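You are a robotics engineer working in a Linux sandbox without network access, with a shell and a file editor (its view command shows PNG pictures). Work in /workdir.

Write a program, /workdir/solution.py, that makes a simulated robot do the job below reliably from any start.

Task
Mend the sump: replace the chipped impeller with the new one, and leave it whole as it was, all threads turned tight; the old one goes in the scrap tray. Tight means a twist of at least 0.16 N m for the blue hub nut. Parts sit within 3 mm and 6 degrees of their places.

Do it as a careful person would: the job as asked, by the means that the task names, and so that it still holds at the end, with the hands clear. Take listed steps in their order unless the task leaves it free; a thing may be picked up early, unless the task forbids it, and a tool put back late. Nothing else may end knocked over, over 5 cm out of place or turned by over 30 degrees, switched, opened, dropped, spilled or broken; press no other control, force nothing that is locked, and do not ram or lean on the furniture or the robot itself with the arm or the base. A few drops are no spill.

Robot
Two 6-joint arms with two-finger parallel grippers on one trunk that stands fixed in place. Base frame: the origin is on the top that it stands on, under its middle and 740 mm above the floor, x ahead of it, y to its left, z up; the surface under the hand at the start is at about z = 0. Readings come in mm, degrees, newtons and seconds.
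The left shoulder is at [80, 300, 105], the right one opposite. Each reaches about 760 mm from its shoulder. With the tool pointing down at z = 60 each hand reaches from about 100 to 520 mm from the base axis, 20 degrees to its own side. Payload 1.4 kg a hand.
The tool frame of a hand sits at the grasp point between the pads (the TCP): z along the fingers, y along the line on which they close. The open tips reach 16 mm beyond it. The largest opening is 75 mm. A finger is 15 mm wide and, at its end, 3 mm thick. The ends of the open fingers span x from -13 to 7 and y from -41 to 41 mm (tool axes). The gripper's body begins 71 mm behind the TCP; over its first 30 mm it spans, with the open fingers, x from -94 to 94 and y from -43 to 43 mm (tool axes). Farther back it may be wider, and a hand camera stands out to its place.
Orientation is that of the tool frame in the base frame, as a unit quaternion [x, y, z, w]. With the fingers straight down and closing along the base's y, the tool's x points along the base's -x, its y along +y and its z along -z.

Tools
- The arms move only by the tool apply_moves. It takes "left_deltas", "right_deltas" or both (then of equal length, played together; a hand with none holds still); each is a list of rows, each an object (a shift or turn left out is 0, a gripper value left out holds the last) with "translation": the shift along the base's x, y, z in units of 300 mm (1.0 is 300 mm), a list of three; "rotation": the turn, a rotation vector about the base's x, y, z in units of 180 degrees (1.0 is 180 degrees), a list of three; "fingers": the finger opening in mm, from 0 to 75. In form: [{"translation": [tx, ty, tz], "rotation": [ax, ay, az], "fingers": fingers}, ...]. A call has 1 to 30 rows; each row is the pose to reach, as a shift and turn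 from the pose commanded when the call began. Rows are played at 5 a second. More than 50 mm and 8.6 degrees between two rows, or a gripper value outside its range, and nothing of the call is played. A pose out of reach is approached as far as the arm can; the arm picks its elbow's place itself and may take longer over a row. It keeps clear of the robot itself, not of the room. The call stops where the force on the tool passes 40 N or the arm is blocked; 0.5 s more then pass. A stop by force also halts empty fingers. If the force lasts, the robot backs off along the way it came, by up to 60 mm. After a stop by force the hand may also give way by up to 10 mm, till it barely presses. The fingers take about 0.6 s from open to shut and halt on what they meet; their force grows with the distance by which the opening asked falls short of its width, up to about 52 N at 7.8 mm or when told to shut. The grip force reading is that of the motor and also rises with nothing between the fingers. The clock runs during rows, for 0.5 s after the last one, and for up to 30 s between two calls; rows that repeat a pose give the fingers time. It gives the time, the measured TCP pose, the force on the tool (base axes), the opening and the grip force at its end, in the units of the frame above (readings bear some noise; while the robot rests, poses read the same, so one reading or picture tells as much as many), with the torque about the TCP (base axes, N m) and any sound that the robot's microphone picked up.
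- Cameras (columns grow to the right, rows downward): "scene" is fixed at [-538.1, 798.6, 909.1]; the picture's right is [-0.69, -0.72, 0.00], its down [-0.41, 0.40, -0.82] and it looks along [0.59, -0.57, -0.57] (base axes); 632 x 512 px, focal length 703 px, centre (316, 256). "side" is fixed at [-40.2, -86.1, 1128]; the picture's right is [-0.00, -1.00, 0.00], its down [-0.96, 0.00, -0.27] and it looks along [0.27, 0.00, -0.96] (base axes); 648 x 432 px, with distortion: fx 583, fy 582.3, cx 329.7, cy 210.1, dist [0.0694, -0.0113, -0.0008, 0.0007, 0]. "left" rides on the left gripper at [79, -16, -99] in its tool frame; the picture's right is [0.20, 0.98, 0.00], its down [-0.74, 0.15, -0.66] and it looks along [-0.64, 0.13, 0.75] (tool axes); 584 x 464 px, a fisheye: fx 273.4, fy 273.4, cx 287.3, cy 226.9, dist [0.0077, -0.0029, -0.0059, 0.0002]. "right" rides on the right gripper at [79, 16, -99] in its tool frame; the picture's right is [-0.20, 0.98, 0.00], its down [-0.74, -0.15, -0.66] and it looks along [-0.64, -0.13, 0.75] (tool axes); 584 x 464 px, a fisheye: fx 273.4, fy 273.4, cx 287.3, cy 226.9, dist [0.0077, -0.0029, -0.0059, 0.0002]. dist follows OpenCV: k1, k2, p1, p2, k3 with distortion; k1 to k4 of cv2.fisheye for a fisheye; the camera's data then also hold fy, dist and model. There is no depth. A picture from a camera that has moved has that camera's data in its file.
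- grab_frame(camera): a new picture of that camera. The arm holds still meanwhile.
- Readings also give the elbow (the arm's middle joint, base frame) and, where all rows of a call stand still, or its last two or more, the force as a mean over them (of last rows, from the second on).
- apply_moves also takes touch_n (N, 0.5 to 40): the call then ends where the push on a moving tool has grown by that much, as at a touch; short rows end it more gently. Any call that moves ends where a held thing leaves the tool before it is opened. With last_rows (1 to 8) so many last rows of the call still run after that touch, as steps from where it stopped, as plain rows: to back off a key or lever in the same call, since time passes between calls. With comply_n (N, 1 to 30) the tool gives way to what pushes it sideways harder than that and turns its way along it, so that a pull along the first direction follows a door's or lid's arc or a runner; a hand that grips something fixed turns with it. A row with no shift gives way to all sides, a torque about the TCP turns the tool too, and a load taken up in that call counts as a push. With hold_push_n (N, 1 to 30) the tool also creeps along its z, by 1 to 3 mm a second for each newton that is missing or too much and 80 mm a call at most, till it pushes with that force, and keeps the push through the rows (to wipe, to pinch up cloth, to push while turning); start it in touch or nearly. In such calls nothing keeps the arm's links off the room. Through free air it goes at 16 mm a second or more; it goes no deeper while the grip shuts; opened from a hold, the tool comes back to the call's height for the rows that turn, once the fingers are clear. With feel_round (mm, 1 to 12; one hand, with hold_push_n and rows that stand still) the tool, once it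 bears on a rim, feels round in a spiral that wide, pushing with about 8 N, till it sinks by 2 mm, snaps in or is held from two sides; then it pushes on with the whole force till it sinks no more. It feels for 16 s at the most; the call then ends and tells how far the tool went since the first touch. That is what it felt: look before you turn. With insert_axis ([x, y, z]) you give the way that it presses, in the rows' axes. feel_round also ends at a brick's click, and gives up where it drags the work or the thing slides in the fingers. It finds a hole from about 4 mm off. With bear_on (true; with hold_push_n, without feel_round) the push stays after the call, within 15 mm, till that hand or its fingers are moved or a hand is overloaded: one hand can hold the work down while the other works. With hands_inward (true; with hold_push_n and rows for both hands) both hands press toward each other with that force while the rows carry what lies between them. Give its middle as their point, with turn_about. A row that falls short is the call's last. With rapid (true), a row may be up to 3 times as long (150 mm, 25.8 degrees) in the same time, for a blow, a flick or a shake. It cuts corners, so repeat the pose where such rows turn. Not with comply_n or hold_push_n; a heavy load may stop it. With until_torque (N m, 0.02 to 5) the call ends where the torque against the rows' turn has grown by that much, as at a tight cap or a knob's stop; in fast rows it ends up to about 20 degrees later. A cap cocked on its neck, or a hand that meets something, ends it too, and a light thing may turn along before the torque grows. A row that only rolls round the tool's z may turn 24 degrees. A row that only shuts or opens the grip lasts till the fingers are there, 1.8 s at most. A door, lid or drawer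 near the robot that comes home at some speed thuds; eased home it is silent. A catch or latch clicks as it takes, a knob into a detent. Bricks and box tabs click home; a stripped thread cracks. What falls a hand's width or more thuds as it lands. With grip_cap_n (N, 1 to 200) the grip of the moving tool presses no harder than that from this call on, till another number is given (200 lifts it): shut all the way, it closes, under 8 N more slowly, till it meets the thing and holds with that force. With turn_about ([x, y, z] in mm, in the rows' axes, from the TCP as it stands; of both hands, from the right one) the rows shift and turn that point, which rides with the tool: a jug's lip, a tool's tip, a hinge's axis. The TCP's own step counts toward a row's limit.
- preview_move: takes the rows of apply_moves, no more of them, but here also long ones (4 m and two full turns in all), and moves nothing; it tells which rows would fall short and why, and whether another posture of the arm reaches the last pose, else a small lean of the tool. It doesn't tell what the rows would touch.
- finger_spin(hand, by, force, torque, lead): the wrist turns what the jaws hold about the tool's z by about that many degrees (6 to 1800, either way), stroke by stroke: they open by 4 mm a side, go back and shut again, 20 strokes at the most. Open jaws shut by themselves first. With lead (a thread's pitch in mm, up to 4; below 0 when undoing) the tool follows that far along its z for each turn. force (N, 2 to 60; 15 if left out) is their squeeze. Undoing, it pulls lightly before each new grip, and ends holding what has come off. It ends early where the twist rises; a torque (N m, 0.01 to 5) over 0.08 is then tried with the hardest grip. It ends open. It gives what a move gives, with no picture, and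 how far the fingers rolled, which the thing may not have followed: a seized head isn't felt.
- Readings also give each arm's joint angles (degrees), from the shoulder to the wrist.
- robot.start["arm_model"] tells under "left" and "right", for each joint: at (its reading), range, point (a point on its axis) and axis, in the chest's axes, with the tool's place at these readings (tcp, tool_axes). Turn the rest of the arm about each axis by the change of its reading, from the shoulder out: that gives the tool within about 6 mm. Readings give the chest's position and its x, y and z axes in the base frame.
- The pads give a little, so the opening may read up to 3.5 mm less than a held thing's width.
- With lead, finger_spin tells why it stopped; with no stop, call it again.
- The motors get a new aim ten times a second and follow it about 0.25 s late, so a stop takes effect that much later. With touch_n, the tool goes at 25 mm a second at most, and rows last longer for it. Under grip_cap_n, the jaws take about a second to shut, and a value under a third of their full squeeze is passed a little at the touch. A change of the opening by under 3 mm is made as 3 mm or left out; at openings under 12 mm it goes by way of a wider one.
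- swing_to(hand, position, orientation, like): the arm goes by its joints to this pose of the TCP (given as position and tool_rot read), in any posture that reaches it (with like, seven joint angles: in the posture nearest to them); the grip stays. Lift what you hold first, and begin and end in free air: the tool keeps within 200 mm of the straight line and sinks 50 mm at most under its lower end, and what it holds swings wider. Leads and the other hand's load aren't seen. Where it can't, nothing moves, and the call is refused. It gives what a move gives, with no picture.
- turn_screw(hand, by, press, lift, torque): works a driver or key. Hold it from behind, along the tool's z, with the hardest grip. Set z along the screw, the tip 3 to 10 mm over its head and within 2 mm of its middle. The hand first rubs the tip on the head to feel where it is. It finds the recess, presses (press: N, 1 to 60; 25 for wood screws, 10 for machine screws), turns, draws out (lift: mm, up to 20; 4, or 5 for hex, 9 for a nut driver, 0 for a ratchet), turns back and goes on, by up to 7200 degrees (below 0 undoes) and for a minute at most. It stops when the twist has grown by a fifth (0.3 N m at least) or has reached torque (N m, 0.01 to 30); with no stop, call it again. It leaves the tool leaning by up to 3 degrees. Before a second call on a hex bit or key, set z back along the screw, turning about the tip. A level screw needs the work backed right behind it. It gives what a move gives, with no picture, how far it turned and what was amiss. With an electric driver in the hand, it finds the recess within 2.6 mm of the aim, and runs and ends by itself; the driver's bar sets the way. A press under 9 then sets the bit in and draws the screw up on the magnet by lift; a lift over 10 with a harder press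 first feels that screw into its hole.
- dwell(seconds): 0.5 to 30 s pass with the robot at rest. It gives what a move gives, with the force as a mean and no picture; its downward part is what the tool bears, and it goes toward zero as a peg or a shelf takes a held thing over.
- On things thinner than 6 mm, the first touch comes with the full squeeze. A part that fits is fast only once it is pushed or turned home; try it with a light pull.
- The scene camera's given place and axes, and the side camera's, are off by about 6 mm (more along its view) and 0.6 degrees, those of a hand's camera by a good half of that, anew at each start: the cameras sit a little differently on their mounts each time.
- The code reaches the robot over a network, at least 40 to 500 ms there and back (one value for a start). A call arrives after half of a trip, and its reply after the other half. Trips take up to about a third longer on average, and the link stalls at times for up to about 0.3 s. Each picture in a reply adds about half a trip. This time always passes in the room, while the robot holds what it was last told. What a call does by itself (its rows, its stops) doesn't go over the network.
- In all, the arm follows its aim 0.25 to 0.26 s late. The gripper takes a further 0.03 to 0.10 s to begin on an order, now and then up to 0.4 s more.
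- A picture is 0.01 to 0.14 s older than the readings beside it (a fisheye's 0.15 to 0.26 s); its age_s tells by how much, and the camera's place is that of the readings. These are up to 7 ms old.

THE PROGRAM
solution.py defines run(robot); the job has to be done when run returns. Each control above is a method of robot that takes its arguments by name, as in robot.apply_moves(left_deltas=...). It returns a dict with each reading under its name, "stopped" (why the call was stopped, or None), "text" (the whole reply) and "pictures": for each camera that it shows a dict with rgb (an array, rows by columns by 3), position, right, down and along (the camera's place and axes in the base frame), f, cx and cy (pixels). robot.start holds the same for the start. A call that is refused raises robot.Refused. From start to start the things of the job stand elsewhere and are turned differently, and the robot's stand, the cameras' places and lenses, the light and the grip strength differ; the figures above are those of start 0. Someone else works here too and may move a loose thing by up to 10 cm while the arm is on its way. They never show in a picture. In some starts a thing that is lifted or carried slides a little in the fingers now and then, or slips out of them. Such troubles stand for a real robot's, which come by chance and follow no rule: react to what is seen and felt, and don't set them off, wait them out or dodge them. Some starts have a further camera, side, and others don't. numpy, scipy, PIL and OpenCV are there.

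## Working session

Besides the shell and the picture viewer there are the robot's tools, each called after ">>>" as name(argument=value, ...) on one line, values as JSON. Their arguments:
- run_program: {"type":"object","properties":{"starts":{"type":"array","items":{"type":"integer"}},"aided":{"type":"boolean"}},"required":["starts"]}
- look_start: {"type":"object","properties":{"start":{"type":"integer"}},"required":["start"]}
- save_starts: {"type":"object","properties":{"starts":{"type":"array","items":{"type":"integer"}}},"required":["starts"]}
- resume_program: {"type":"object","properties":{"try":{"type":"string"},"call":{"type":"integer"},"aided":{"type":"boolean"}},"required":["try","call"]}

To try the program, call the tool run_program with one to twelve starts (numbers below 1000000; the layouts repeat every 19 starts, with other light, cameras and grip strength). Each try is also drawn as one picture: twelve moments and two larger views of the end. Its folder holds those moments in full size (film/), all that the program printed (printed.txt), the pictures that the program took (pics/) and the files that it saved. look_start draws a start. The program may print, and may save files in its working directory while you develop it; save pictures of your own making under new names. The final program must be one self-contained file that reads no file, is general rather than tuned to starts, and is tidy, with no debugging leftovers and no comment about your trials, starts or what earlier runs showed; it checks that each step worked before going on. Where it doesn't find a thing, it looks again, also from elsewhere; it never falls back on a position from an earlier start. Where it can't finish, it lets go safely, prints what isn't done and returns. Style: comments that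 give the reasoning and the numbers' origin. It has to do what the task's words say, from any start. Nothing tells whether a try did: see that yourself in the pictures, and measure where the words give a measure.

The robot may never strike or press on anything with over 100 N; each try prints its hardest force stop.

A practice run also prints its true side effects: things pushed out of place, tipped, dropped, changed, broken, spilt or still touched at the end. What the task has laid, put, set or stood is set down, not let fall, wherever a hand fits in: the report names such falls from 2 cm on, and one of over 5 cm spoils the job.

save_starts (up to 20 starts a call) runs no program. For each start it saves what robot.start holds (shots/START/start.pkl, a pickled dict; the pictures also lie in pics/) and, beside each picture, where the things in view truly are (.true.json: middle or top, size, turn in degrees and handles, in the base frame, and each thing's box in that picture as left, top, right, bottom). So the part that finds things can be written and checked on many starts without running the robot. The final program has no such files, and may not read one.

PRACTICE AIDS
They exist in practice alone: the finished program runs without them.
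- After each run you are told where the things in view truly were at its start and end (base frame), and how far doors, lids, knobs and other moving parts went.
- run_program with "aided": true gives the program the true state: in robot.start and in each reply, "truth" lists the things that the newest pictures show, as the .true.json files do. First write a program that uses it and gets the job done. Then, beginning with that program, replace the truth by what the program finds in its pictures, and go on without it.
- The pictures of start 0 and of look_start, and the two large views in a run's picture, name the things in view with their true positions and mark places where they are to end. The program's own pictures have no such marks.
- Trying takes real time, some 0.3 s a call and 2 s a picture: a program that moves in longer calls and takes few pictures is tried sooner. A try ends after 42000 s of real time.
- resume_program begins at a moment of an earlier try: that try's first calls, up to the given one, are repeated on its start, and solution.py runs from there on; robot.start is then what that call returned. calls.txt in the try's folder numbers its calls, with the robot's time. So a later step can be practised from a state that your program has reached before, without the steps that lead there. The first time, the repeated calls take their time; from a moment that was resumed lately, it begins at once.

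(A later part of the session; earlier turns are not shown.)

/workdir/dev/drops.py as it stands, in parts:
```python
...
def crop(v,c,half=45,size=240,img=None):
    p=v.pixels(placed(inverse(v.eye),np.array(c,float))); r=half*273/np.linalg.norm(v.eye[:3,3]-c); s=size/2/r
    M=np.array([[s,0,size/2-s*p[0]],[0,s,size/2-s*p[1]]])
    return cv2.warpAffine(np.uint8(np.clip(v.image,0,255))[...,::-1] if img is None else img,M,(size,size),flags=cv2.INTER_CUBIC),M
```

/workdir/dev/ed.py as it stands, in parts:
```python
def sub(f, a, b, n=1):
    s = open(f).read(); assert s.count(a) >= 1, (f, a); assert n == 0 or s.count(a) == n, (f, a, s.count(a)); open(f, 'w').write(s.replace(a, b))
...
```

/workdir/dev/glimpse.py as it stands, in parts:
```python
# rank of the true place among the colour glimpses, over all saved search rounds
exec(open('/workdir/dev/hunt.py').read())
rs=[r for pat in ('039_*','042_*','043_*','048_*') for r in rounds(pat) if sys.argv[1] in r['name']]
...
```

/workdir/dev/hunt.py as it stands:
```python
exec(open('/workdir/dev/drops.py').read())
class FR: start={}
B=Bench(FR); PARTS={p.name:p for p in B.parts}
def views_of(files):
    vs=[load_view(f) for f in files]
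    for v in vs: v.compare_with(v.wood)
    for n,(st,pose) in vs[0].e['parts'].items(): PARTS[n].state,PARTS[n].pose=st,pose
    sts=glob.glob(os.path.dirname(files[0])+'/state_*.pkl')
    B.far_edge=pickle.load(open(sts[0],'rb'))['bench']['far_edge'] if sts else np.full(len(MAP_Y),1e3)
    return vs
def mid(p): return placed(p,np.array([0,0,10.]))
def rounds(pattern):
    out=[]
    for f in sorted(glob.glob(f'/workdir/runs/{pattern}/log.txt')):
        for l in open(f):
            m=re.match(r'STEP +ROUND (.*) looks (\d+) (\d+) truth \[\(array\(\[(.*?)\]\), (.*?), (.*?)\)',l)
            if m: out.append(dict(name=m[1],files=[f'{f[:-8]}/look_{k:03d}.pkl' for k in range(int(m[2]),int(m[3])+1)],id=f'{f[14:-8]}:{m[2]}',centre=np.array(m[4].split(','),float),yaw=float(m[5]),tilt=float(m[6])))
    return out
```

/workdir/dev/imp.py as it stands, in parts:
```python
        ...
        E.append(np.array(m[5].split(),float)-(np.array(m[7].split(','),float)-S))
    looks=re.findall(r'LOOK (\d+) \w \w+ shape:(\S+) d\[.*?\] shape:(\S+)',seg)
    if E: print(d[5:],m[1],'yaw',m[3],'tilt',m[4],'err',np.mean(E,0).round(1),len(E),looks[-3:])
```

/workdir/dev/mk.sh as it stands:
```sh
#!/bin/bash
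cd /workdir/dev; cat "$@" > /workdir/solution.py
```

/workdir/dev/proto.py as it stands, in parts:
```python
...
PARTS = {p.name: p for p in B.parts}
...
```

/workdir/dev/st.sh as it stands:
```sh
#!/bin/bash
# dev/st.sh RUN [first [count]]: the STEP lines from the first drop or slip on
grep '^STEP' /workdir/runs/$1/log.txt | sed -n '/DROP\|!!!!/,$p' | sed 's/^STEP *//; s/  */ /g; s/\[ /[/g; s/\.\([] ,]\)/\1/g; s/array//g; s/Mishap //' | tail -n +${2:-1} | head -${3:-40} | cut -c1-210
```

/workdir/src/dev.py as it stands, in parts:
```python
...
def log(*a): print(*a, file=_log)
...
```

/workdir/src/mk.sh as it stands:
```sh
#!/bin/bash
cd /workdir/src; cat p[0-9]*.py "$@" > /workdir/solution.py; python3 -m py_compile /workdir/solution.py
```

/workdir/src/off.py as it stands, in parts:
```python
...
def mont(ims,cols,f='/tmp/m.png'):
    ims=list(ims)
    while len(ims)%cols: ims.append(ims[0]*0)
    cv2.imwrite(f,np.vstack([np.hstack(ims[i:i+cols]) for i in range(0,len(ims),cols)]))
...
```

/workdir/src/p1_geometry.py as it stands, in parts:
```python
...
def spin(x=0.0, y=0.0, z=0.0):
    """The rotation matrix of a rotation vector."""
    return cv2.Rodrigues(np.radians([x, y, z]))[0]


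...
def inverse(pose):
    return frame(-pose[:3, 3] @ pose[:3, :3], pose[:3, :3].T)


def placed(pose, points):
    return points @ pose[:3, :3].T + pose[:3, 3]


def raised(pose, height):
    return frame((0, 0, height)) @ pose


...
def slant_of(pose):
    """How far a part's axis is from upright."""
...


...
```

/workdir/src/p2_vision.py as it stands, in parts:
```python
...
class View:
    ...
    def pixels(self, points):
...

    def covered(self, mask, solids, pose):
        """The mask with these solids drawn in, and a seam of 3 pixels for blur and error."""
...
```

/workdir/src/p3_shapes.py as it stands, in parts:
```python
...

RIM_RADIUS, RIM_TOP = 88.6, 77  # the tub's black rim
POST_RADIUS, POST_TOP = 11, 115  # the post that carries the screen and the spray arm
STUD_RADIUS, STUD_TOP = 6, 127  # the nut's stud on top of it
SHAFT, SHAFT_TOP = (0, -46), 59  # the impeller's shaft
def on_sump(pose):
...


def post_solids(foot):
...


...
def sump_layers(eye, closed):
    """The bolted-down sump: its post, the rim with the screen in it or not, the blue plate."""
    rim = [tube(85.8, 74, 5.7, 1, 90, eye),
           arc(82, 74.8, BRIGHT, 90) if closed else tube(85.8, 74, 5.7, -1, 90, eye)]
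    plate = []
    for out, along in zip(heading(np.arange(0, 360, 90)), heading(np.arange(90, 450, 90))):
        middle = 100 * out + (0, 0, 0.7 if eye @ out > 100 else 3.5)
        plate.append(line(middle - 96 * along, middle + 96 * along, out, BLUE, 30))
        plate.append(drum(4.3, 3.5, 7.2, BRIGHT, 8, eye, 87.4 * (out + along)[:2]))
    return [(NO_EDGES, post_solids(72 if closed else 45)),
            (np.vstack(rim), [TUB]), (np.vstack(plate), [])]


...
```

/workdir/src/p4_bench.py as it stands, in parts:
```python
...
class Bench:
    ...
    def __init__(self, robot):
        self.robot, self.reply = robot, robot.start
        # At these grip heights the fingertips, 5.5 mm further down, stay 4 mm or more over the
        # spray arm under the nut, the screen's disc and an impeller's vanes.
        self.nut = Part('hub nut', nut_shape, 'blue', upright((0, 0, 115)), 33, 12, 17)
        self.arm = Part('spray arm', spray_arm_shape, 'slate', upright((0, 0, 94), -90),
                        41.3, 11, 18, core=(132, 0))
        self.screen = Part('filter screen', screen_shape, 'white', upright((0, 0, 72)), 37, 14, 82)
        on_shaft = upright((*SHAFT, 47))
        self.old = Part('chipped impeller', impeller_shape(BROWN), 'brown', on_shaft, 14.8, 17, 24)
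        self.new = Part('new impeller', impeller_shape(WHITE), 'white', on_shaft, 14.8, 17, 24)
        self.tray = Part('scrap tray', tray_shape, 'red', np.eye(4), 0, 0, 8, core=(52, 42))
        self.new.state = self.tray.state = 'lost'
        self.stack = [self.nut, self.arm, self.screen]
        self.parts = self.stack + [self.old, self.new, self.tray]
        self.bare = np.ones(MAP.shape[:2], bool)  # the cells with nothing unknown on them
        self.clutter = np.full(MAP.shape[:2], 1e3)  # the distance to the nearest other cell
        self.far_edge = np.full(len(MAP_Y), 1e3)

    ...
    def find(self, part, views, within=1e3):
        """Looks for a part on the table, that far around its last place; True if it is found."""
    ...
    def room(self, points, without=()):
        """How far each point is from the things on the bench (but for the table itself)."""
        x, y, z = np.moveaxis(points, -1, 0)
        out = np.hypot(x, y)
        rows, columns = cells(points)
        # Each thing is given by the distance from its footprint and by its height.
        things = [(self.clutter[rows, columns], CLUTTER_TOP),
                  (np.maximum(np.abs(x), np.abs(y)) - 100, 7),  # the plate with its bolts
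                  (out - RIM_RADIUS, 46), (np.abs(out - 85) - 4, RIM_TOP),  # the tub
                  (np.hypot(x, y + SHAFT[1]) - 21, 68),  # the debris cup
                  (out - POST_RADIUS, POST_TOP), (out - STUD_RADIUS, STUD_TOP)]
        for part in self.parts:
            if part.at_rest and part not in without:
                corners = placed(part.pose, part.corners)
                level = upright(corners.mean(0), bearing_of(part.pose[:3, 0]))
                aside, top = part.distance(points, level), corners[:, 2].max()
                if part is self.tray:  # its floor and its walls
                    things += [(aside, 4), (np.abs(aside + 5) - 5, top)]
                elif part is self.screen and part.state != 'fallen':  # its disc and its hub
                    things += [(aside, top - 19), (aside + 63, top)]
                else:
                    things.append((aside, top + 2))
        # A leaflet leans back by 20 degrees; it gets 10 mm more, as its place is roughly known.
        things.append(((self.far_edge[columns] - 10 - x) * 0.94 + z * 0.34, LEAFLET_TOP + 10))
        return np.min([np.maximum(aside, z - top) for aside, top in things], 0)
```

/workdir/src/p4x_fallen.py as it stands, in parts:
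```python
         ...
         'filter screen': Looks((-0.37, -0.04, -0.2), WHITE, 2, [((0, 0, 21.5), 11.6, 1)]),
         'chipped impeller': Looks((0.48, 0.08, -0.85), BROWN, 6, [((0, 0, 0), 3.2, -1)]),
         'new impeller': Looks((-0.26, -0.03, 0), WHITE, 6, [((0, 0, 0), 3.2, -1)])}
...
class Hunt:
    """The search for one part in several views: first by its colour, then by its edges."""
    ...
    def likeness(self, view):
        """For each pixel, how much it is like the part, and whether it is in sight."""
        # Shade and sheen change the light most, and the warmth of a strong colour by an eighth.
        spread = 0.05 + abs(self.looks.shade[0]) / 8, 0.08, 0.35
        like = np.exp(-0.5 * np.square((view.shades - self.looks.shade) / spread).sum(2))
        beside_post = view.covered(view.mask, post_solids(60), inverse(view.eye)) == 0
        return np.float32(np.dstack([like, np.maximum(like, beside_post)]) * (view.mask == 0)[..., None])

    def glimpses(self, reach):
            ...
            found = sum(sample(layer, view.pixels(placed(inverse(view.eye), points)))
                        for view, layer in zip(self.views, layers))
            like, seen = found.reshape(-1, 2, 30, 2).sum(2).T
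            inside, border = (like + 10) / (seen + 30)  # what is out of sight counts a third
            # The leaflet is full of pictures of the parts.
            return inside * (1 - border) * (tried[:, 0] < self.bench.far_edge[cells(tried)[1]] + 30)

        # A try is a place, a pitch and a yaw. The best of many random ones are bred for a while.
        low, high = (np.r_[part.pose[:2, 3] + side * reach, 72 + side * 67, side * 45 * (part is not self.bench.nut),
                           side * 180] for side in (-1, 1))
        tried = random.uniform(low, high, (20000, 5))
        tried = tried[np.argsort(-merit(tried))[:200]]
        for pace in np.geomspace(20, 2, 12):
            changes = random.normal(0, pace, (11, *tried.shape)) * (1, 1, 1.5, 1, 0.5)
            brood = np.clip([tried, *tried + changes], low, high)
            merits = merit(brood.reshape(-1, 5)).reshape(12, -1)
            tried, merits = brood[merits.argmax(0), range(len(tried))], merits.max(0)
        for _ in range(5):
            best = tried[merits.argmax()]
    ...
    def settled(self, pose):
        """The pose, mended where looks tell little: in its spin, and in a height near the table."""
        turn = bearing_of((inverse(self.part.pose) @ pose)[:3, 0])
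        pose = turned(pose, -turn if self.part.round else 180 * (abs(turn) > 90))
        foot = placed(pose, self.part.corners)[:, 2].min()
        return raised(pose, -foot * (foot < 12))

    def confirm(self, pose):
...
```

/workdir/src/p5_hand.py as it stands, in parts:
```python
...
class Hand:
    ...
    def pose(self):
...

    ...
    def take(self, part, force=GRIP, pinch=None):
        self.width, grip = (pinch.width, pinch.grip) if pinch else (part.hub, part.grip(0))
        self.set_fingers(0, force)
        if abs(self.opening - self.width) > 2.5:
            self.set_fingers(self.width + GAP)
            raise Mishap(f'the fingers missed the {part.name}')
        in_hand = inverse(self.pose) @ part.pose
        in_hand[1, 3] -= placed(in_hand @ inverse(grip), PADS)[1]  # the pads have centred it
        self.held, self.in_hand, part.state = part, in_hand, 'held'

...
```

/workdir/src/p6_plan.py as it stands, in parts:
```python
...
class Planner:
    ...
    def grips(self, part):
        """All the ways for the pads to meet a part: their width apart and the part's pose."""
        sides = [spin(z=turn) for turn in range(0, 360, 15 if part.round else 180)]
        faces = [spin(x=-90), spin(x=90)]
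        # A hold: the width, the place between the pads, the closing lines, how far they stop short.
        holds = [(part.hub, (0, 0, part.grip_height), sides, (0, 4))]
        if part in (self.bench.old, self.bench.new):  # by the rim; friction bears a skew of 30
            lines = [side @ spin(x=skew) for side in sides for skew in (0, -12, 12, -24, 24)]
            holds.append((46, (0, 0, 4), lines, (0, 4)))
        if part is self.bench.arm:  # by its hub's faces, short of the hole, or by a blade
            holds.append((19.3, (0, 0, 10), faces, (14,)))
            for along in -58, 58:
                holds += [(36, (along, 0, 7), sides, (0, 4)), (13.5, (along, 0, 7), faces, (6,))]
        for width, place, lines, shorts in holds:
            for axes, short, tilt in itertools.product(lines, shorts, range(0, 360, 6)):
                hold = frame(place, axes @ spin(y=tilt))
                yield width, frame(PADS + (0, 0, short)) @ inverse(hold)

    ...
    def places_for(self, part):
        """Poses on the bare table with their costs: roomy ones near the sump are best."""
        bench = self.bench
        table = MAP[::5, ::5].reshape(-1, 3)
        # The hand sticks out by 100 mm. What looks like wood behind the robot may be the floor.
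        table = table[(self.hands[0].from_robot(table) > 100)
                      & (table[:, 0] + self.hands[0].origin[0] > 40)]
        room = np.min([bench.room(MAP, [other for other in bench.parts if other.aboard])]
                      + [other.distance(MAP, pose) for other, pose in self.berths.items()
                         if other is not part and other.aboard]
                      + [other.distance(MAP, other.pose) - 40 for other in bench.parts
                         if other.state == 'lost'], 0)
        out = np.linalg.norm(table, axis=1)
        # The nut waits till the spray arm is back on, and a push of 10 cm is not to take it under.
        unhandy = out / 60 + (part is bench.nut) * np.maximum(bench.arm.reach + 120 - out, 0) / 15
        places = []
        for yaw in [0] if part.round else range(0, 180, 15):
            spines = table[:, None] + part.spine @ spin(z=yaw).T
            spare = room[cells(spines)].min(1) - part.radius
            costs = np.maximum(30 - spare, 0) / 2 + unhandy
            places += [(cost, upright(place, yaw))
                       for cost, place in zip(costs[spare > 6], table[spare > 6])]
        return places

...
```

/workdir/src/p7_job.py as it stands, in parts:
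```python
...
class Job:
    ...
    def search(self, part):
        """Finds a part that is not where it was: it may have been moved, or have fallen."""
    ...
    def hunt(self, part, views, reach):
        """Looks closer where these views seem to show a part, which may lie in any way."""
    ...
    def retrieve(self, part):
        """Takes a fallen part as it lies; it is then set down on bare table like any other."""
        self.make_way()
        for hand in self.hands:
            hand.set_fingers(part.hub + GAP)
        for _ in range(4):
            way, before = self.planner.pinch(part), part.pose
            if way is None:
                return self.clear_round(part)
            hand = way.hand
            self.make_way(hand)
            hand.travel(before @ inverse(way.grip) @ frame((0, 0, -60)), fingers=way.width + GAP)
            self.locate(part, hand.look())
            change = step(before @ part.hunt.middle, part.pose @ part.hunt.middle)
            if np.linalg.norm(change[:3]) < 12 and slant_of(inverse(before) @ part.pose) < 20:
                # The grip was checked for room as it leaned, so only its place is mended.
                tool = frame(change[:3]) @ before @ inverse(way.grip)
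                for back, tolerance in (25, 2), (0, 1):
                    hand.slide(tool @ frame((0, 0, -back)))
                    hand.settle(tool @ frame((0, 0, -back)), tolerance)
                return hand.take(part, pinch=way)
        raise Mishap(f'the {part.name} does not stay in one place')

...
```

```bash
cd /workdir/src; python3 - <<'EOF'
exec(open('/workdir/dev/ed.py').read())
sub('p4x_fallen.py', """        beside_post = view.covered(view.mask, post_solids(60), inverse(view.eye)) == 0
        return np.float32(np.dstack([like, np.maximum(like, beside_post)]) * (view.mask == 0)[..., None])
""", """        like *= view.mask == 0
        clear = view.covered(view.mask, post_solids(60), inverse(view.eye)) == 0
        return np.float32(np.dstack([like, np.maximum(like, clear)]))  # it may lie on the post, too
""")
sub('p4x_fallen.py', """        low, high = (np.r_[part.pose[:2, 3] + side * reach, 72 + side * 67, side * 45 * (part is not self.bench.nut),
                           side * 180] for side in (-1, 1))
""", """        pitch = 0 if part is self.bench.nut else 45
        low, high = (np.r_[part.pose[:2, 3], 72, 0, 0] + np.r_[reach, reach, 67, pitch, 180] * side
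                     for side in (-1, 1))
""")
sub('p4x_fallen.py', '''in its spin, and in a height near the table."""''', '''in its spin, and in a height near a floor."""''')
sub('p4x_fallen.py', """        return raised(pose, -foot * (foot < 12))
""", """        floor = TUB_FLOOR if on_sump(pose) and slant_of(pose) > 60 else 0  # not on the shaft, then
        return raised(pose, (floor - foot) * (foot < floor + 12))
""")
sub('p3_shapes.py', "RIM_RADIUS, RIM_TOP = 88.6, 77  # the tub's black rim\n", "RIM_RADIUS, RIM_TOP = 88.6, 77  # the tub's black rim\nTUB_FLOOR = 45\n")
sub('p4_bench.py', "(out - RIM_RADIUS, 46), (np.abs(out - 85) - 4, RIM_TOP),  # the tub", "(out - RIM_RADIUS, TUB_FLOOR + 1), (np.abs(out - 85) - 4, RIM_TOP),  # the tub")
sub('p3_shapes.py', "post_solids(72 if closed else 45)", "post_solids(72 if closed else TUB_FLOOR)")
sub('p6_plan.py', """            lines = [side @ spin(x=skew) for side in sides for skew in (0, -12, 12, -24, 24)]
            holds.append((46, (0, 0, 4), lines, (0, 4)))
""", """            for skew in 0, -12, 12, -24, 24:
                lines = [side @ spin(x=skew) for side in sides]
                holds.append((46.5 * np.cos(np.radians(skew)), (0, 0, 4), lines, (0, 4)))
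""")
sub('p5_hand.py', "if abs(self.opening - self.width) > 2.5:", "if abs(self.opening - self.width) > (4 if pinch else 2.5):")
sub('p7_job.py', """                return hand.take(part, pinch=way)
""", """                part.state = 'lost'  # should the fingers miss, they will have moved it
                return hand.take(part, pinch=way)
""")
sub('p6_plan.py', """roomy ones near the sump are best.""", """roomy ones near its goal are best.""")
sub('p6_plan.py', """        out = np.linalg.norm(table, axis=1)
""", """        out = np.hypot(*(table - (bench.tray.pose[:3, 3] if part is bench.old else 0))[:, :2].T)
""")
EOF
awk 'length>100{print FILENAME": "FNR}' p*.py; cd ..; cat > /tmp/t.py <<'EOF'
exec(open('/workdir/dev/hunt.py').read())
for d in sorted(glob.glob('/workdir/runs/04[38]_*')+glob.glob('/workdir/runs/030_*')):
    L=open(d+'/log.txt').read().split('\n')
    for i,l in enumerate(L):
        if 'travel<set_down<scrap' in l:
            k=int(re.search(r'LOOK (\d+)',L[i+1])[1]); v,=views_of([f'{d}/look_{k:03d}.pkl']); e=v.e
            v.mask=v.covered(v.mask,B.old.solids,inverse(e['mount'])@e['in_hand'])
            tr={t['name']:t for t in e['truth'] if 'centre' in t}
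            if 'scrap tray' not in tr or 'chipped impeller' not in tr: continue
            held=v.eye@inverse(e['mount'])@e['in_hand']; true=(np.array(tr['scrap tray']['centre'])-tr['chipped impeller']['centre'])[:2]
            before=(B.tray.pose[:3,3]-held[:3,3])[:2]; B.old.state='held'; ok=B.find(B.tray,[v],within=30); after=(B.tray.pose[:3,3]-held[:3,3])[:2]
            print(d[14:],ok,(before-true).round(1),(after-true).round(1))
EOF
python3 /tmp/t.py
```

```text
030_start19 True [1.7 0.1] [0.3 0.4]
030_start22 True [ 2.5 -0.8] [ 0.7 -0.7]
030_start23 True [ 4.4 -4.7] [ 0.5 -0.6]
030_start27 True [ 0.4 -0.5] [4.5 0.3]
030_start29 True [ 2.2 -2.5] [ 4.  -2.2]
030_start32 True [-0.3 -2.2] [-0.9 -0.8]
030_start35 True [2.5 0.2] [8.5 4.4]
030_start37 True [ 2.4 -0.3] [0.3 0.3]
030_start47 True [ 2.8 -0.6] [0.3 0.5]
030_start50 True [-0.2 -1. ] [-1.3 -0.1]
030_start52 True [ 2.5 -0. ] [ 0.  -0.5]
030_start9 True [ 1.7 -0.4] [0.3 0.2]
043_start0 True [-0.2 -0.5] [ 0.  -0.7]
043_start10 True [-0.3 -3.4] [ 0.5 -1.4]
043_start11 True [ 1.3 -1.3] [-1. -1.]
043_start2 True [ 3.1 -0.1] [ 4.  -1.3]
043_start6 True [-1.3 -2.4] [ 1.5 -1.5]
043_start7 True [4.  0.9] [ 4.7 -0.5]
048_start1 True [2.2 0.2] [0.4 0.3]
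048_start12 True [ 1.2 -0.7] [ 2.8 -1.8]
048_start5 True [ 3.5 -0.9] [ 5.4 -0.3]
048_start6 True [ 2.4 -4.1] [ 0.6 -1. ]
048_start606 True [ 0.  -1.7] [ 3.1 -1.2]
048_start9 True [ 7.6 -1.3] [11.2  0.1]/workdir/src/p4_bench.py:228: RuntimeWarning: overflow encountered in multiply
  self.clutter = CELL * cv2.distanceTransform(np.uint8(self.bare), cv2.DIST_L2, 5)
```

```bash
cd /workdir/src; ./mk.sh dev.py d_rec.py d_tub.py; tar czf ../dev/bak/src_049.tgz *.py mk.sh
```

```text
(no output)
```

>>> run_program(starts=[3,13,14,15,16,18], aided=true)

```text
start 3: the program ran to its end; ended at 1141 s after 622 calls; force stops 0; side effects: none; picture: runs/049_start3/film.png
truly, at the start (base frame, mm): new impeller middle [446.0, 260.0, 11.0], turned -143.0 degrees; filter screen middle [333.0, 60.0, 83.0], turned -90.0 degrees; spare spray arm middle [333.0, 60.0, 104.0], turned -90.0 degrees; blue hub nut middle [333.0, 60.0, 125.0], turned -90.0 degrees; scrap tray top [271.0, -165.0, 4.0], turned 112.0 degrees; white key cap middle [398.0, 450.0, 14.0], turned -95.0 degrees; scrap tray middle [271.0, -165.0, 13.0], turned -68.0 degrees; panel fascia middle [283.0, 475.0, 21.0], turned -92.0 degrees; purple key cap middle [398.0, 510.0, 14.0], turned -85.0 degrees; sump leaflet middle [596.0, -158.0, 133.0], turned -96.0 degrees; thumb nut middle [468.0, 540.0, 8.0], turned -90.0 degrees; red key cap middle [398.0, 570.0, 14.0], turned -100.0 degrees; thumb nut middle [468.0, 610.0, 8.0], turned -90.0 degrees; green key cap middle [398.0, 630.0, 14.0], turned -80.0 degrees; grey bonnet middle [223.0, -600.0, 30.0], turned -90.0 degrees; steel plunger middle [133.0, -618.0, 25.0], turned -90.0 degrees
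truly, at the end (base frame, mm): new impeller middle [285.0, 53.0, 56.0], turned -158.0 degrees; debris cup middle [333.0, 106.0, 57.0], turned -90.0 degrees; filter screen middle [512.0, 390.0, 11.0], turned -30.0 degrees; spare spray arm middle [169.0, 31.0, 10.0], turned -90.0 degrees; blue hub nut middle [376.0, 315.0, 10.0], turned 10.0 degrees; chipped impeller middle [271.0, -164.0, 15.0], turned -72.0 degrees; scrap tray top [271.0, -166.0, 4.0], turned 112.0 degrees; panel fascia middle [283.0, 475.0, 21.0], turned -92.0 degrees; white key cap middle [398.0, 450.0, 14.0], turned -95.0 degrees; purple key cap middle [398.0, 510.0, 14.0], turned -85.0 degrees; scrap tray middle [271.0, -166.0, 13.0], turned -68.0 degrees; grey bonnet middle [223.0, -600.0, 30.0], turned -90.0 degrees; thumb nut middle [468.0, 540.0, 8.0], turned -90.0 degrees; steel plunger middle [133.0, -618.0, 25.0], turned -90.0 degrees; green key cap middle [398.0, 630.0, 14.0], turned -80.0 degrees; plunger block middle [133.0, -640.0, 8.0], turned -90.0 degrees
That went wrong: dev dropped the chipped impeller.
That went wrong: dev dropped the new impeller.
Giving up: the new impeller is nowhere to be seen.
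Not in its place, or not fast: new impeller, filter screen, spray arm, hub nut

start 13: the program ran to its end; ended at 1062 s after 768 calls; force stops 0; side effects: none; picture: runs/049_start13/film.png
truly, at the start (base frame, mm): new impeller middle [21.0, 173.0, 11.0], turned 14.0 degrees; filter screen middle [333.0, 110.0, 83.0], turned -90.0 degrees; spare spray arm middle [333.0, 110.0, 104.0], turned -90.0 degrees; blue hub nut middle [333.0, 110.0, 125.0], turned -90.0 degrees; scrap tray top [360.0, -156.0, 4.0], turned 61.0 degrees; scrap tray middle [360.0, -156.0, 13.0], turned -119.0 degrees; sump leaflet middle [563.0, -146.0, 133.0], turned -94.0 degrees; white key cap middle [398.0, 500.0, 14.0], turned -95.0 degrees; panel fascia middle [283.0, 525.0, 21.0], turned -92.0 degrees; purple key cap middle [398.0, 560.0, 14.0], turned -85.0 degrees; thumb nut middle [468.0, 590.0, 8.0], turned -90.0 degrees; grey bonnet middle [223.0, -550.0, 30.0], turned -90.0 degrees; red key cap middle [398.0, 620.0, 14.0], turned -100.0 degrees; thumb nut middle [468.0, 660.0, 8.0], turned -90.0 degrees; steel plunger middle [133.0, -568.0, 25.0], turned -90.0 degrees; grey bonnet middle [223.0, -635.0, 30.0], turned -90.0 degrees
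truly, at the end (base frame, mm): new impeller middle [285.0, 86.0, 56.0], turned -40.0 degrees; debris cup middle [333.0, 156.0, 57.0], turned -90.0 degrees; filter screen middle [169.0, -98.0, 11.0], turned -135.0 degrees; spare spray arm middle [348.0, 276.0, 10.0], turned 0.0 degrees; blue hub nut middle [392.0, 380.0, 10.0], turned -3.0 degrees; chipped impeller middle [357.0, -157.0, 15.0], turned -104.0 degrees; scrap tray top [360.0, -156.0, 4.0], turned 61.0 degrees; panel fascia middle [283.0, 525.0, 21.0], turned -92.0 degrees; grey bonnet middle [223.0, -550.0, 30.0], turned -90.0 degrees; white key cap middle [398.0, 500.0, 14.0], turned -95.0 degrees; scrap tray middle [360.0, -156.0, 13.0], turned -119.0 degrees; steel plunger middle [133.0, -568.0, 25.0], turned -90.0 degrees; plunger block middle [133.0, -590.0, 8.0], turned -90.0 degrees; grey bonnet middle [223.0, -635.0, 30.0], turned -90.0 degrees; steel plunger middle [133.0, -612.0, 25.0], turned -90.0 degrees; red diaphragm middle [53.0, -560.0, 8.0], turned -90.0 degrees
That went wrong: dev dropped the chipped impeller.
That went wrong: dev dropped the new impeller.
Giving up: the new impeller is nowhere to be seen.
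Not in its place, or not fast: new impeller, filter screen, spray arm, hub nut

start 14: the program ran to its end; ended at 1420 s after 787 calls; force stops 0; side effects: none; picture: runs/049_start14/film.png
truly, at the start (base frame, mm): new impeller middle [170.0, 231.0, 11.0], turned -55.0 degrees; filter screen middle [283.0, 60.0, 83.0], turned -90.0 degrees; spare spray arm middle [283.0, 60.0, 104.0], turned -90.0 degrees; blue hub nut middle [283.0, 60.0, 125.0], turned -90.0 degrees; scrap tray top [243.0, -229.0, 4.0], turned 111.0 degrees; sump leaflet middle [526.0, -180.0, 133.0], turned -83.0 degrees; white key cap middle [348.0, 450.0, 14.0], turned -95.0 degrees; scrap tray middle [243.0, -229.0, 13.0], turned -69.0 degrees; purple key cap middle [348.0, 510.0, 14.0], turned -85.0 degrees; panel fascia middle [233.0, 475.0, 21.0], turned -92.0 degrees; thumb nut middle [418.0, 540.0, 8.0], turned -90.0 degrees; red key cap middle [348.0, 570.0, 14.0], turned -100.0 degrees; thumb nut middle [418.0, 610.0, 8.0], turned -90.0 degrees; green key cap middle [348.0, 630.0, 14.0], turned -80.0 degrees; grey bonnet middle [173.0, -600.0, 30.0], turned -90.0 degrees
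truly, at the end (base frame, mm): new impeller middle [283.0, 14.0, 58.0], turned -14.0 degrees; filter screen middle [283.0, 61.0, 83.0], turned -90.0 degrees; spare spray arm middle [283.0, 60.0, 104.0], turned -89.0 degrees; blue hub nut middle [283.0, 60.0, 125.0], turned 26.0 degrees; chipped impeller middle [243.0, -230.0, 15.0], turned -137.0 degrees; scrap tray top [243.0, -229.0, 4.0], turned 111.0 degrees; white key cap middle [348.0, 450.0, 14.0], turned -95.0 degrees; panel fascia middle [233.0, 475.0, 21.0], turned -92.0 degrees; scrap tray middle [243.0, -229.0, 13.0], turned -69.0 degrees; purple key cap middle [348.0, 510.0, 14.0], turned -85.0 degrees; red key cap middle [348.0, 570.0, 14.0], turned -100.0 degrees; thumb nut middle [418.0, 540.0, 8.0], turned -90.0 degrees; grey bonnet middle [173.0, -600.0, 30.0], turned -90.0 degrees; sump leaflet middle [526.0, -180.0, 133.0], turned -83.0 degrees; green key cap middle [348.0, 630.0, 14.0], turned -80.0 degrees; thumb nut middle [418.0, 610.0, 8.0], turned -90.0 degrees
That went wrong: dev dropped the chipped impeller.
That went wrong: dev dropped the new impeller.
The sump is mended.

start 15: the program ran to its end; ended at 1388 s after 828 calls; force stops 0; side effects: none; picture: runs/049_start15/film.png
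truly, at the start (base frame, mm): new impeller middle [219.0, 171.0, 11.0], turned 75.0 degrees; filter screen middle [283.0, 10.0, 83.0], turned -90.0 degrees; spare spray arm middle [283.0, 10.0, 104.0], turned -90.0 degrees; blue hub nut middle [283.0, 10.0, 125.0], turned -90.0 degrees; scrap tray top [258.0, -183.0, 4.0], turned 104.0 degrees; sump leaflet middle [541.0, -321.0, 133.0], turned -86.0 degrees; white key cap middle [348.0, 400.0, 14.0], turned -95.0 degrees; purple key cap middle [348.0, 460.0, 14.0], turned -85.0 degrees; scrap tray middle [258.0, -183.0, 13.0], turned -76.0 degrees; thumb nut middle [418.0, 490.0, 8.0], turned -90.0 degrees; panel fascia middle [233.0, 425.0, 21.0], turned -92.0 degrees; red key cap middle [348.0, 520.0, 14.0], turned -100.0 degrees; thumb nut middle [418.0, 560.0, 8.0], turned -90.0 degrees; green key cap middle [348.0, 580.0, 14.0], turned -80.0 degrees; grey bonnet middle [173.0, -650.0, 30.0], turned -90.0 degrees
truly, at the end (base frame, mm): new impeller middle [283.0, -36.0, 58.0], turned 116.0 degrees; filter screen middle [283.0, 9.0, 83.0], turned -90.0 degrees; spare spray arm middle [283.0, 10.0, 104.0], turned -90.0 degrees; blue hub nut middle [283.0, 10.0, 125.0], turned 11.0 degrees; chipped impeller middle [262.0, -183.0, 15.0], turned -107.0 degrees; scrap tray top [258.0, -183.0, 4.0], turned 104.0 degrees; panel fascia middle [233.0, 425.0, 21.0], turned -92.0 degrees; white key cap middle [348.0, 400.0, 14.0], turned -95.0 degrees; purple key cap middle [348.0, 460.0, 14.0], turned -85.0 degrees; scrap tray middle [258.0, -183.0, 13.0], turned -76.0 degrees; thumb nut middle [418.0, 490.0, 8.0], turned -90.0 degrees; sump leaflet middle [541.0, -321.0, 133.0], turned -86.0 degrees; grey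 bonnet middle [173.0, -650.0, 30.0], turned -90.0 degrees; steel plunger middle [83.0, -668.0, 25.0], turned -90.0 degrees; plunger block middle [83.0, -690.0, 8.0], turned -90.0 degrees; grey bonnet middle [173.0, -735.0, 30.0], turned -90.0 degrees
That went wrong: dev dropped the chipped impeller.
That went wrong: dev dropped the new impeller.
That went wrong: the fingers missed the new impeller.
The sump is mended.

start 16: the program ran to its end; ended at 1486 s after 865 calls; force stops 0; side effects: none; picture: runs/049_start16/film.png
truly, at the start (base frame, mm): new impeller middle [96.0, 71.0, 11.0], turned 0.0 degrees; filter screen middle [333.0, 110.0, 83.0], turned -90.0 degrees; spare spray arm middle [333.0, 110.0, 104.0], turned -90.0 degrees; blue hub nut middle [333.0, 110.0, 125.0], turned -90.0 degrees; scrap tray top [361.0, -158.0, 4.0], turned 118.0 degrees; scrap tray middle [361.0, -158.0, 13.0], turned -62.0 degrees; white key cap middle [398.0, 500.0, 14.0], turned -95.0 degrees; panel fascia middle [283.0, 525.0, 21.0], turned -92.0 degrees; purple key cap middle [398.0, 560.0, 14.0], turned -85.0 degrees; sump leaflet middle [609.0, -98.0, 133.0], turned -87.0 degrees; thumb nut middle [468.0, 590.0, 8.0], turned -90.0 degrees; grey bonnet middle [223.0, -550.0, 30.0], turned -90.0 degrees; red key cap middle [398.0, 620.0, 14.0], turned -100.0 degrees; thumb nut middle [468.0, 660.0, 8.0], turned -90.0 degrees; steel plunger middle [133.0, -568.0, 25.0], turned -90.0 degrees; grey bonnet middle [223.0, -635.0, 30.0], turned -90.0 degrees
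truly, at the end (base frame, mm): new impeller middle [333.0, 64.0, 58.0], turned 30.0 degrees; filter screen middle [333.0, 109.0, 83.0], turned -90.0 degrees; spare spray arm middle [333.0, 110.0, 104.0], turned -90.0 degrees; blue hub nut middle [333.0, 110.0, 125.0], turned 12.0 degrees; chipped impeller middle [364.0, -160.0, 15.0], turned -158.0 degrees; scrap tray top [361.0, -158.0, 4.0], turned 118.0 degrees; panel fascia middle [283.0, 525.0, 21.0], turned -92.0 degrees; white key cap middle [398.0, 500.0, 14.0], turned -95.0 degrees; grey bonnet middle [223.0, -550.0, 30.0], turned -90.0 degrees; scrap tray middle [361.0, -158.0, 13.0], turned -62.0 degrees; purple key cap middle [398.0, 560.0, 14.0], turned -85.0 degrees; steel plunger middle [133.0, -568.0, 25.0], turned -90.0 degrees; plunger block middle [133.0, -590.0, 8.0], turned -90.0 degrees; grey bonnet middle [223.0, -635.0, 30.0], turned -90.0 degrees; steel plunger middle [133.0, -612.0, 25.0], turned -90.0 degrees; red key cap middle [398.0, 620.0, 14.0], turned -100.0 degrees
That went wrong: dev dropped the chipped impeller.
That went wrong: dev dropped the new impeller.
The sump is mended.

start 18: the program ran to its end; ended at 1459 s after 853 calls; force stops 0; side effects: none; picture: runs/049_start18/film.png
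truly, at the start (base frame, mm): new impeller middle [287.0, 244.0, 11.0], turned -105.0 degrees; filter screen middle [283.0, 110.0, 83.0], turned -90.0 degrees; spare spray arm middle [283.0, 110.0, 104.0], turned -90.0 degrees; blue hub nut middle [283.0, 110.0, 125.0], turned -90.0 degrees; scrap tray top [300.0, -169.0, 4.0], turned 83.0 degrees; scrap tray middle [300.0, -169.0, 13.0], turned -97.0 degrees; sump leaflet middle [549.0, -135.0, 133.0], turned -88.0 degrees; white key cap middle [348.0, 500.0, 14.0], turned -95.0 degrees; purple key cap middle [348.0, 560.0, 14.0], turned -85.0 degrees; panel fascia middle [233.0, 525.0, 21.0], turned -92.0 degrees; thumb nut middle [418.0, 590.0, 8.0], turned -90.0 degrees; red key cap middle [348.0, 620.0, 14.0], turned -100.0 degrees; grey bonnet middle [173.0, -550.0, 30.0], turned -90.0 degrees; thumb nut middle [418.0, 660.0, 8.0], turned -90.0 degrees; green key cap middle [348.0, 680.0, 14.0], turned -80.0 degrees; grey bonnet middle [173.0, -635.0, 30.0], turned -90.0 degrees
truly, at the end (base frame, mm): new impeller middle [283.0, 64.0, 58.0], turned -32.0 degrees; filter screen middle [282.0, 110.0, 83.0], turned -90.0 degrees; spare spray arm middle [283.0, 110.0, 104.0], turned -89.0 degrees; blue hub nut middle [283.0, 110.0, 125.0], turned 21.0 degrees; chipped impeller middle [301.0, -172.0, 15.0], turned 108.0 degrees; scrap tray top [300.0, -169.0, 4.0], turned 83.0 degrees; panel fascia middle [233.0, 525.0, 21.0], turned -92.0 degrees; white key cap middle [348.0, 500.0, 14.0], turned -95.0 degrees; scrap tray middle [300.0, -169.0, 13.0], turned -97.0 degrees; grey bonnet middle [173.0, -550.0, 30.0], turned -90.0 degrees; steel plunger middle [83.0, -568.0, 25.0], turned -90.0 degrees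; thumb nut middle [418.0, 590.0, 8.0], turned -90.0 degrees; grey bonnet middle [173.0, -635.0, 30.0], turned -90.0 degrees; plunger block middle [83.0, -590.0, 8.0], turned -90.0 degrees; steel plunger middle [83.0, -612.0, 25.0], turned -90.0 degrees; sump leaflet middle [549.0, -135.0, 133.0], turned -88.0 degrees
That went wrong: dev dropped the chipped impeller.
That went wrong: dev dropped the new impeller.
The sump is mended.
```

```bash
cd /workdir; for s in 3 13; do echo "== $s"; dev/st.sh 049_start$s 1 80 | sed -n '/DROP new/,$p'; done; cat > /tmp/v.py <<'EOF'
exec(open('/workdir/dev/hunt.py').read())
rs=[r for pat in ('039_*','042_*','043_*','048_*','049_*') for r in rounds(pat) if 'new' in r['name'] and np.hypot(*r['centre'][:2])<80]
seen=set(); ims=[]
for r in rs:
    k=r['id'].split(':')[0]
    if k in seen: continue
    seen.add(k); vs=views_of(r['files']); h=Hunt(B,PARTS[r['name']],vs); row=[]
    for v in vs:
        p=np.int32(v.pixels(placed(inverse(v.eye),r['centre']+(0,0,-5.)))); sh=v.shades[p[1]-14:p[1]+15,p[0]-14:p[0]+15].reshape(-1,3)
        row.append(np.median(sh,0).round(2))
        if k in('049_start3','049_start13','049_start14'):
            ims.append(crop(v,r['centre'],70,260)[0]); ims.append(crop(v,r['centre'],70,260,np.uint8(np.dstack([h.likeness(v)[...,0]*255]*3)))[0])
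    print(r['id'],r['centre'],r['tilt'],*row)
mont(ims,6)
EOF
python3 /tmp/v.py
```

```text
== 3
DROP new impeller from [-46 -5 103] sl 40
884 !!!! dev dropped the new impeller
884 c382 search new impeller
ROUND new impeller looks 59 61 truth [(([-48, -7, 56]), -158.0, 0)]
guesses ['62 0.56 [187 -100 14] sl 48', '30 0.44 [166 -222 47] sl 26', '30 0.45 [168 -231 31] sl 63']
ROUND new impeller looks 62 64 truth [(([-48, -7, 56]), -158.0, 0)]
confirm (np.False_, '[-46 -5 113] sl 0')
ROUND new impeller looks 65 67 truth [(([-48, -7, 56]), -158.0, 0)]
confirm (np.False_, '[-46 -5 113] sl 0')
ROUND new impeller looks 68 70 truth [(([-48, -7, 56]), -158.0, 0)]
confirm (np.False_, '[-46 -5 113] sl 0')
guesses ['70 0.43 [165 -397 4] sl 37', '60 0.45 [171 -233 30] sl 55', '60 0.40 [179 -296 48] sl 96']
ROUND new impeller looks 81 83 truth [(([-48, -7, 56]), -158.0, 0)]
confirm (np.False_, '[-46 -5 113] sl 0')
ROUND new impeller looks 84 86 truth [(([-48, -7, 56]), -158.0, 0)]
confirm (np.False_, '[-46 -5 113] sl 0')
ROUND new impeller looks 87 89 truth [(([-48, -7, 56]), -158.0, 0)]
confirm (np.False_, '[-46 -5 113] sl 0')
1133 !!!! GiveUp the new impeller is nowhere to be seen
1133 c447 stand_down
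== 13
DROP new impeller from [-36 -13 109] sl 33
793 !!!! dev dropped the new impeller
793 c349 search new impeller
ROUND new impeller looks 50 52 truth [(([-48, -24, 56]), -40.0, 0)]
guesses ['51 0.55 [152 -93 13] sl 54', '49 0.50 [153 -144 10] sl 42', '43 0.50 [162 -103 2] sl 42']
ROUND new impeller looks 53 55 truth [(([-48, -24, 56]), -40.0, 0)]
confirm (np.False_, '[-36 -13 119] sl 0')
ROUND new impeller looks 56 58 truth [(([-48, -24, 56]), -40.0, 0)]
confirm (np.False_, '[-36 -13 119] sl 0')
ROUND new impeller looks 59 61 truth [(([-48, -24, 56]), -40.0, 0)]
confirm (np.False_, '[-36 -13 119] sl 0')
guesses ['104 0.47 [138 -291 12] sl 41', '85 0.45 [129 -400 15] sl 43', '63 0.39 [-0 5 68] sl 149']
ROUND new impeller looks 72 74 truth [(([-48, -24, 56]), -40.0, 0)]
confirm (np.False_, '[-36 -13 119] sl 0')
ROUND new impeller looks 75 77 truth [(([-48, -24, 56]), -40.0, 0)]
confirm (np.False_, '[-36 -13 119] sl 0')
ROUND new impeller looks 78 80 truth [(([-48, -24, 56]), -40.0, 0)]
confirm (np.False_, '[-36 -13 119] sl 0')
1054 !!!! GiveUp the new impeller is nowhere to be seen
1054 c417 stand_down
039_start2:41 [ 31. -13.  56.] 179.0 [-0.31 -0.04  0.15] [-0.34 -0.04 -0.24] [-0.28 -0.04  0.15]
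042_start2:46 [ 45. -30.  56.] 180.0 [-0.32 -0.04  0.17] [-0.33 -0.04  0.19] [-0.3  -0.04  0.11]
043_start0:52 [-37. -32.  56.] 0.0 [-0.29 -0.03 -0.33] [-0.3  -0.03 -0.25] [-0.3  -0.03 -0.35]
043_start2:46 [ 31. -21.  56.] 0.0 [-0.33 -0.03 -0.36] [-0.34 -0.04 -0.3 ] [-0.27 -0.03 -0.27]
043_start7:65 [38. 28. 58.] 138.0 [-0.3  -0.03 -0.01] [-0.3  -0.03  0.06] [-0.27 -0.03 -0.21]
048_start1:50 [-40. -31.  56.] 0.0 [-0.31 -0.01 -0.01] [-0.3  -0.01 -0.1 ] [-0.29 -0.01 -0.09]
048_start12:50 [ 30. -42.  57.] 3.0 [-0.32 -0.04 -0.1 ] [-0.29 -0.04 -0.22] [-0.27 -0.04 -0.08]
048_start5:58 [44.  0. 56.] 0.0 [-0.26 -0.03 -0.16] [-0.25 -0.03 -0.21] [-0.26 -0.04 -0.29]
048_start6:50 [41. 31. 60.] 10.0 [-0.3  -0.04 -0.08] [-0.29 -0.04 -0.18] [-0.27 -0.03 -0.49]
048_start606:50 [29. 19. 58.] 138.0 [-0.32 -0.03 -0.06] [-0.27 -0.03 -0.23] [-0.26 -0.03 -0.23]
048_start9:50 [-35.  11.  56.] 0.0 [-0.29 -0.03 -0.2 ] [-0.28 -0.03 -0.26] [-0.26 -0.03 -0.22]
049_start13:50 [-48. -24.  56.] 0.0 [-0.32 -0.04 -0.36] [-0.33 -0.04 -0.41] [-0.32 -0.04 -0.29]
049_start14:50 [-52.   9.  56.] 0.0 [-0.28 -0.03 -0.41] [-0.29 -0.03 -0.41] [-0.28 -0.03 -0.39]
049_start15:50 [-48.   3.  56.] 0.0 [-0.35 -0.03 -0.3 ] [-0.33 -0.03 -0.32] [-0.28 -0.03 -0.23]
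049_start16:50 [-41. -23.  56.] 0.0 [-0.33 -0.04 -0.29] [-0.32 -0.03 -0.26] [-0.3  -0.03 -0.22]
049_start18:50 [39. 12. 56.] 0.0 [-0.29 -0.04 -0.08] [-0.27 -0.03 -0.21] [-0.25 -0.03 -0.24]
049_start3:59 [-48.  -7.  56.] 0.0 [-0.32 -0.04 -0.42] [-0.3  -0.04 -0.28] [-0.29 -0.04 -0.34]
```

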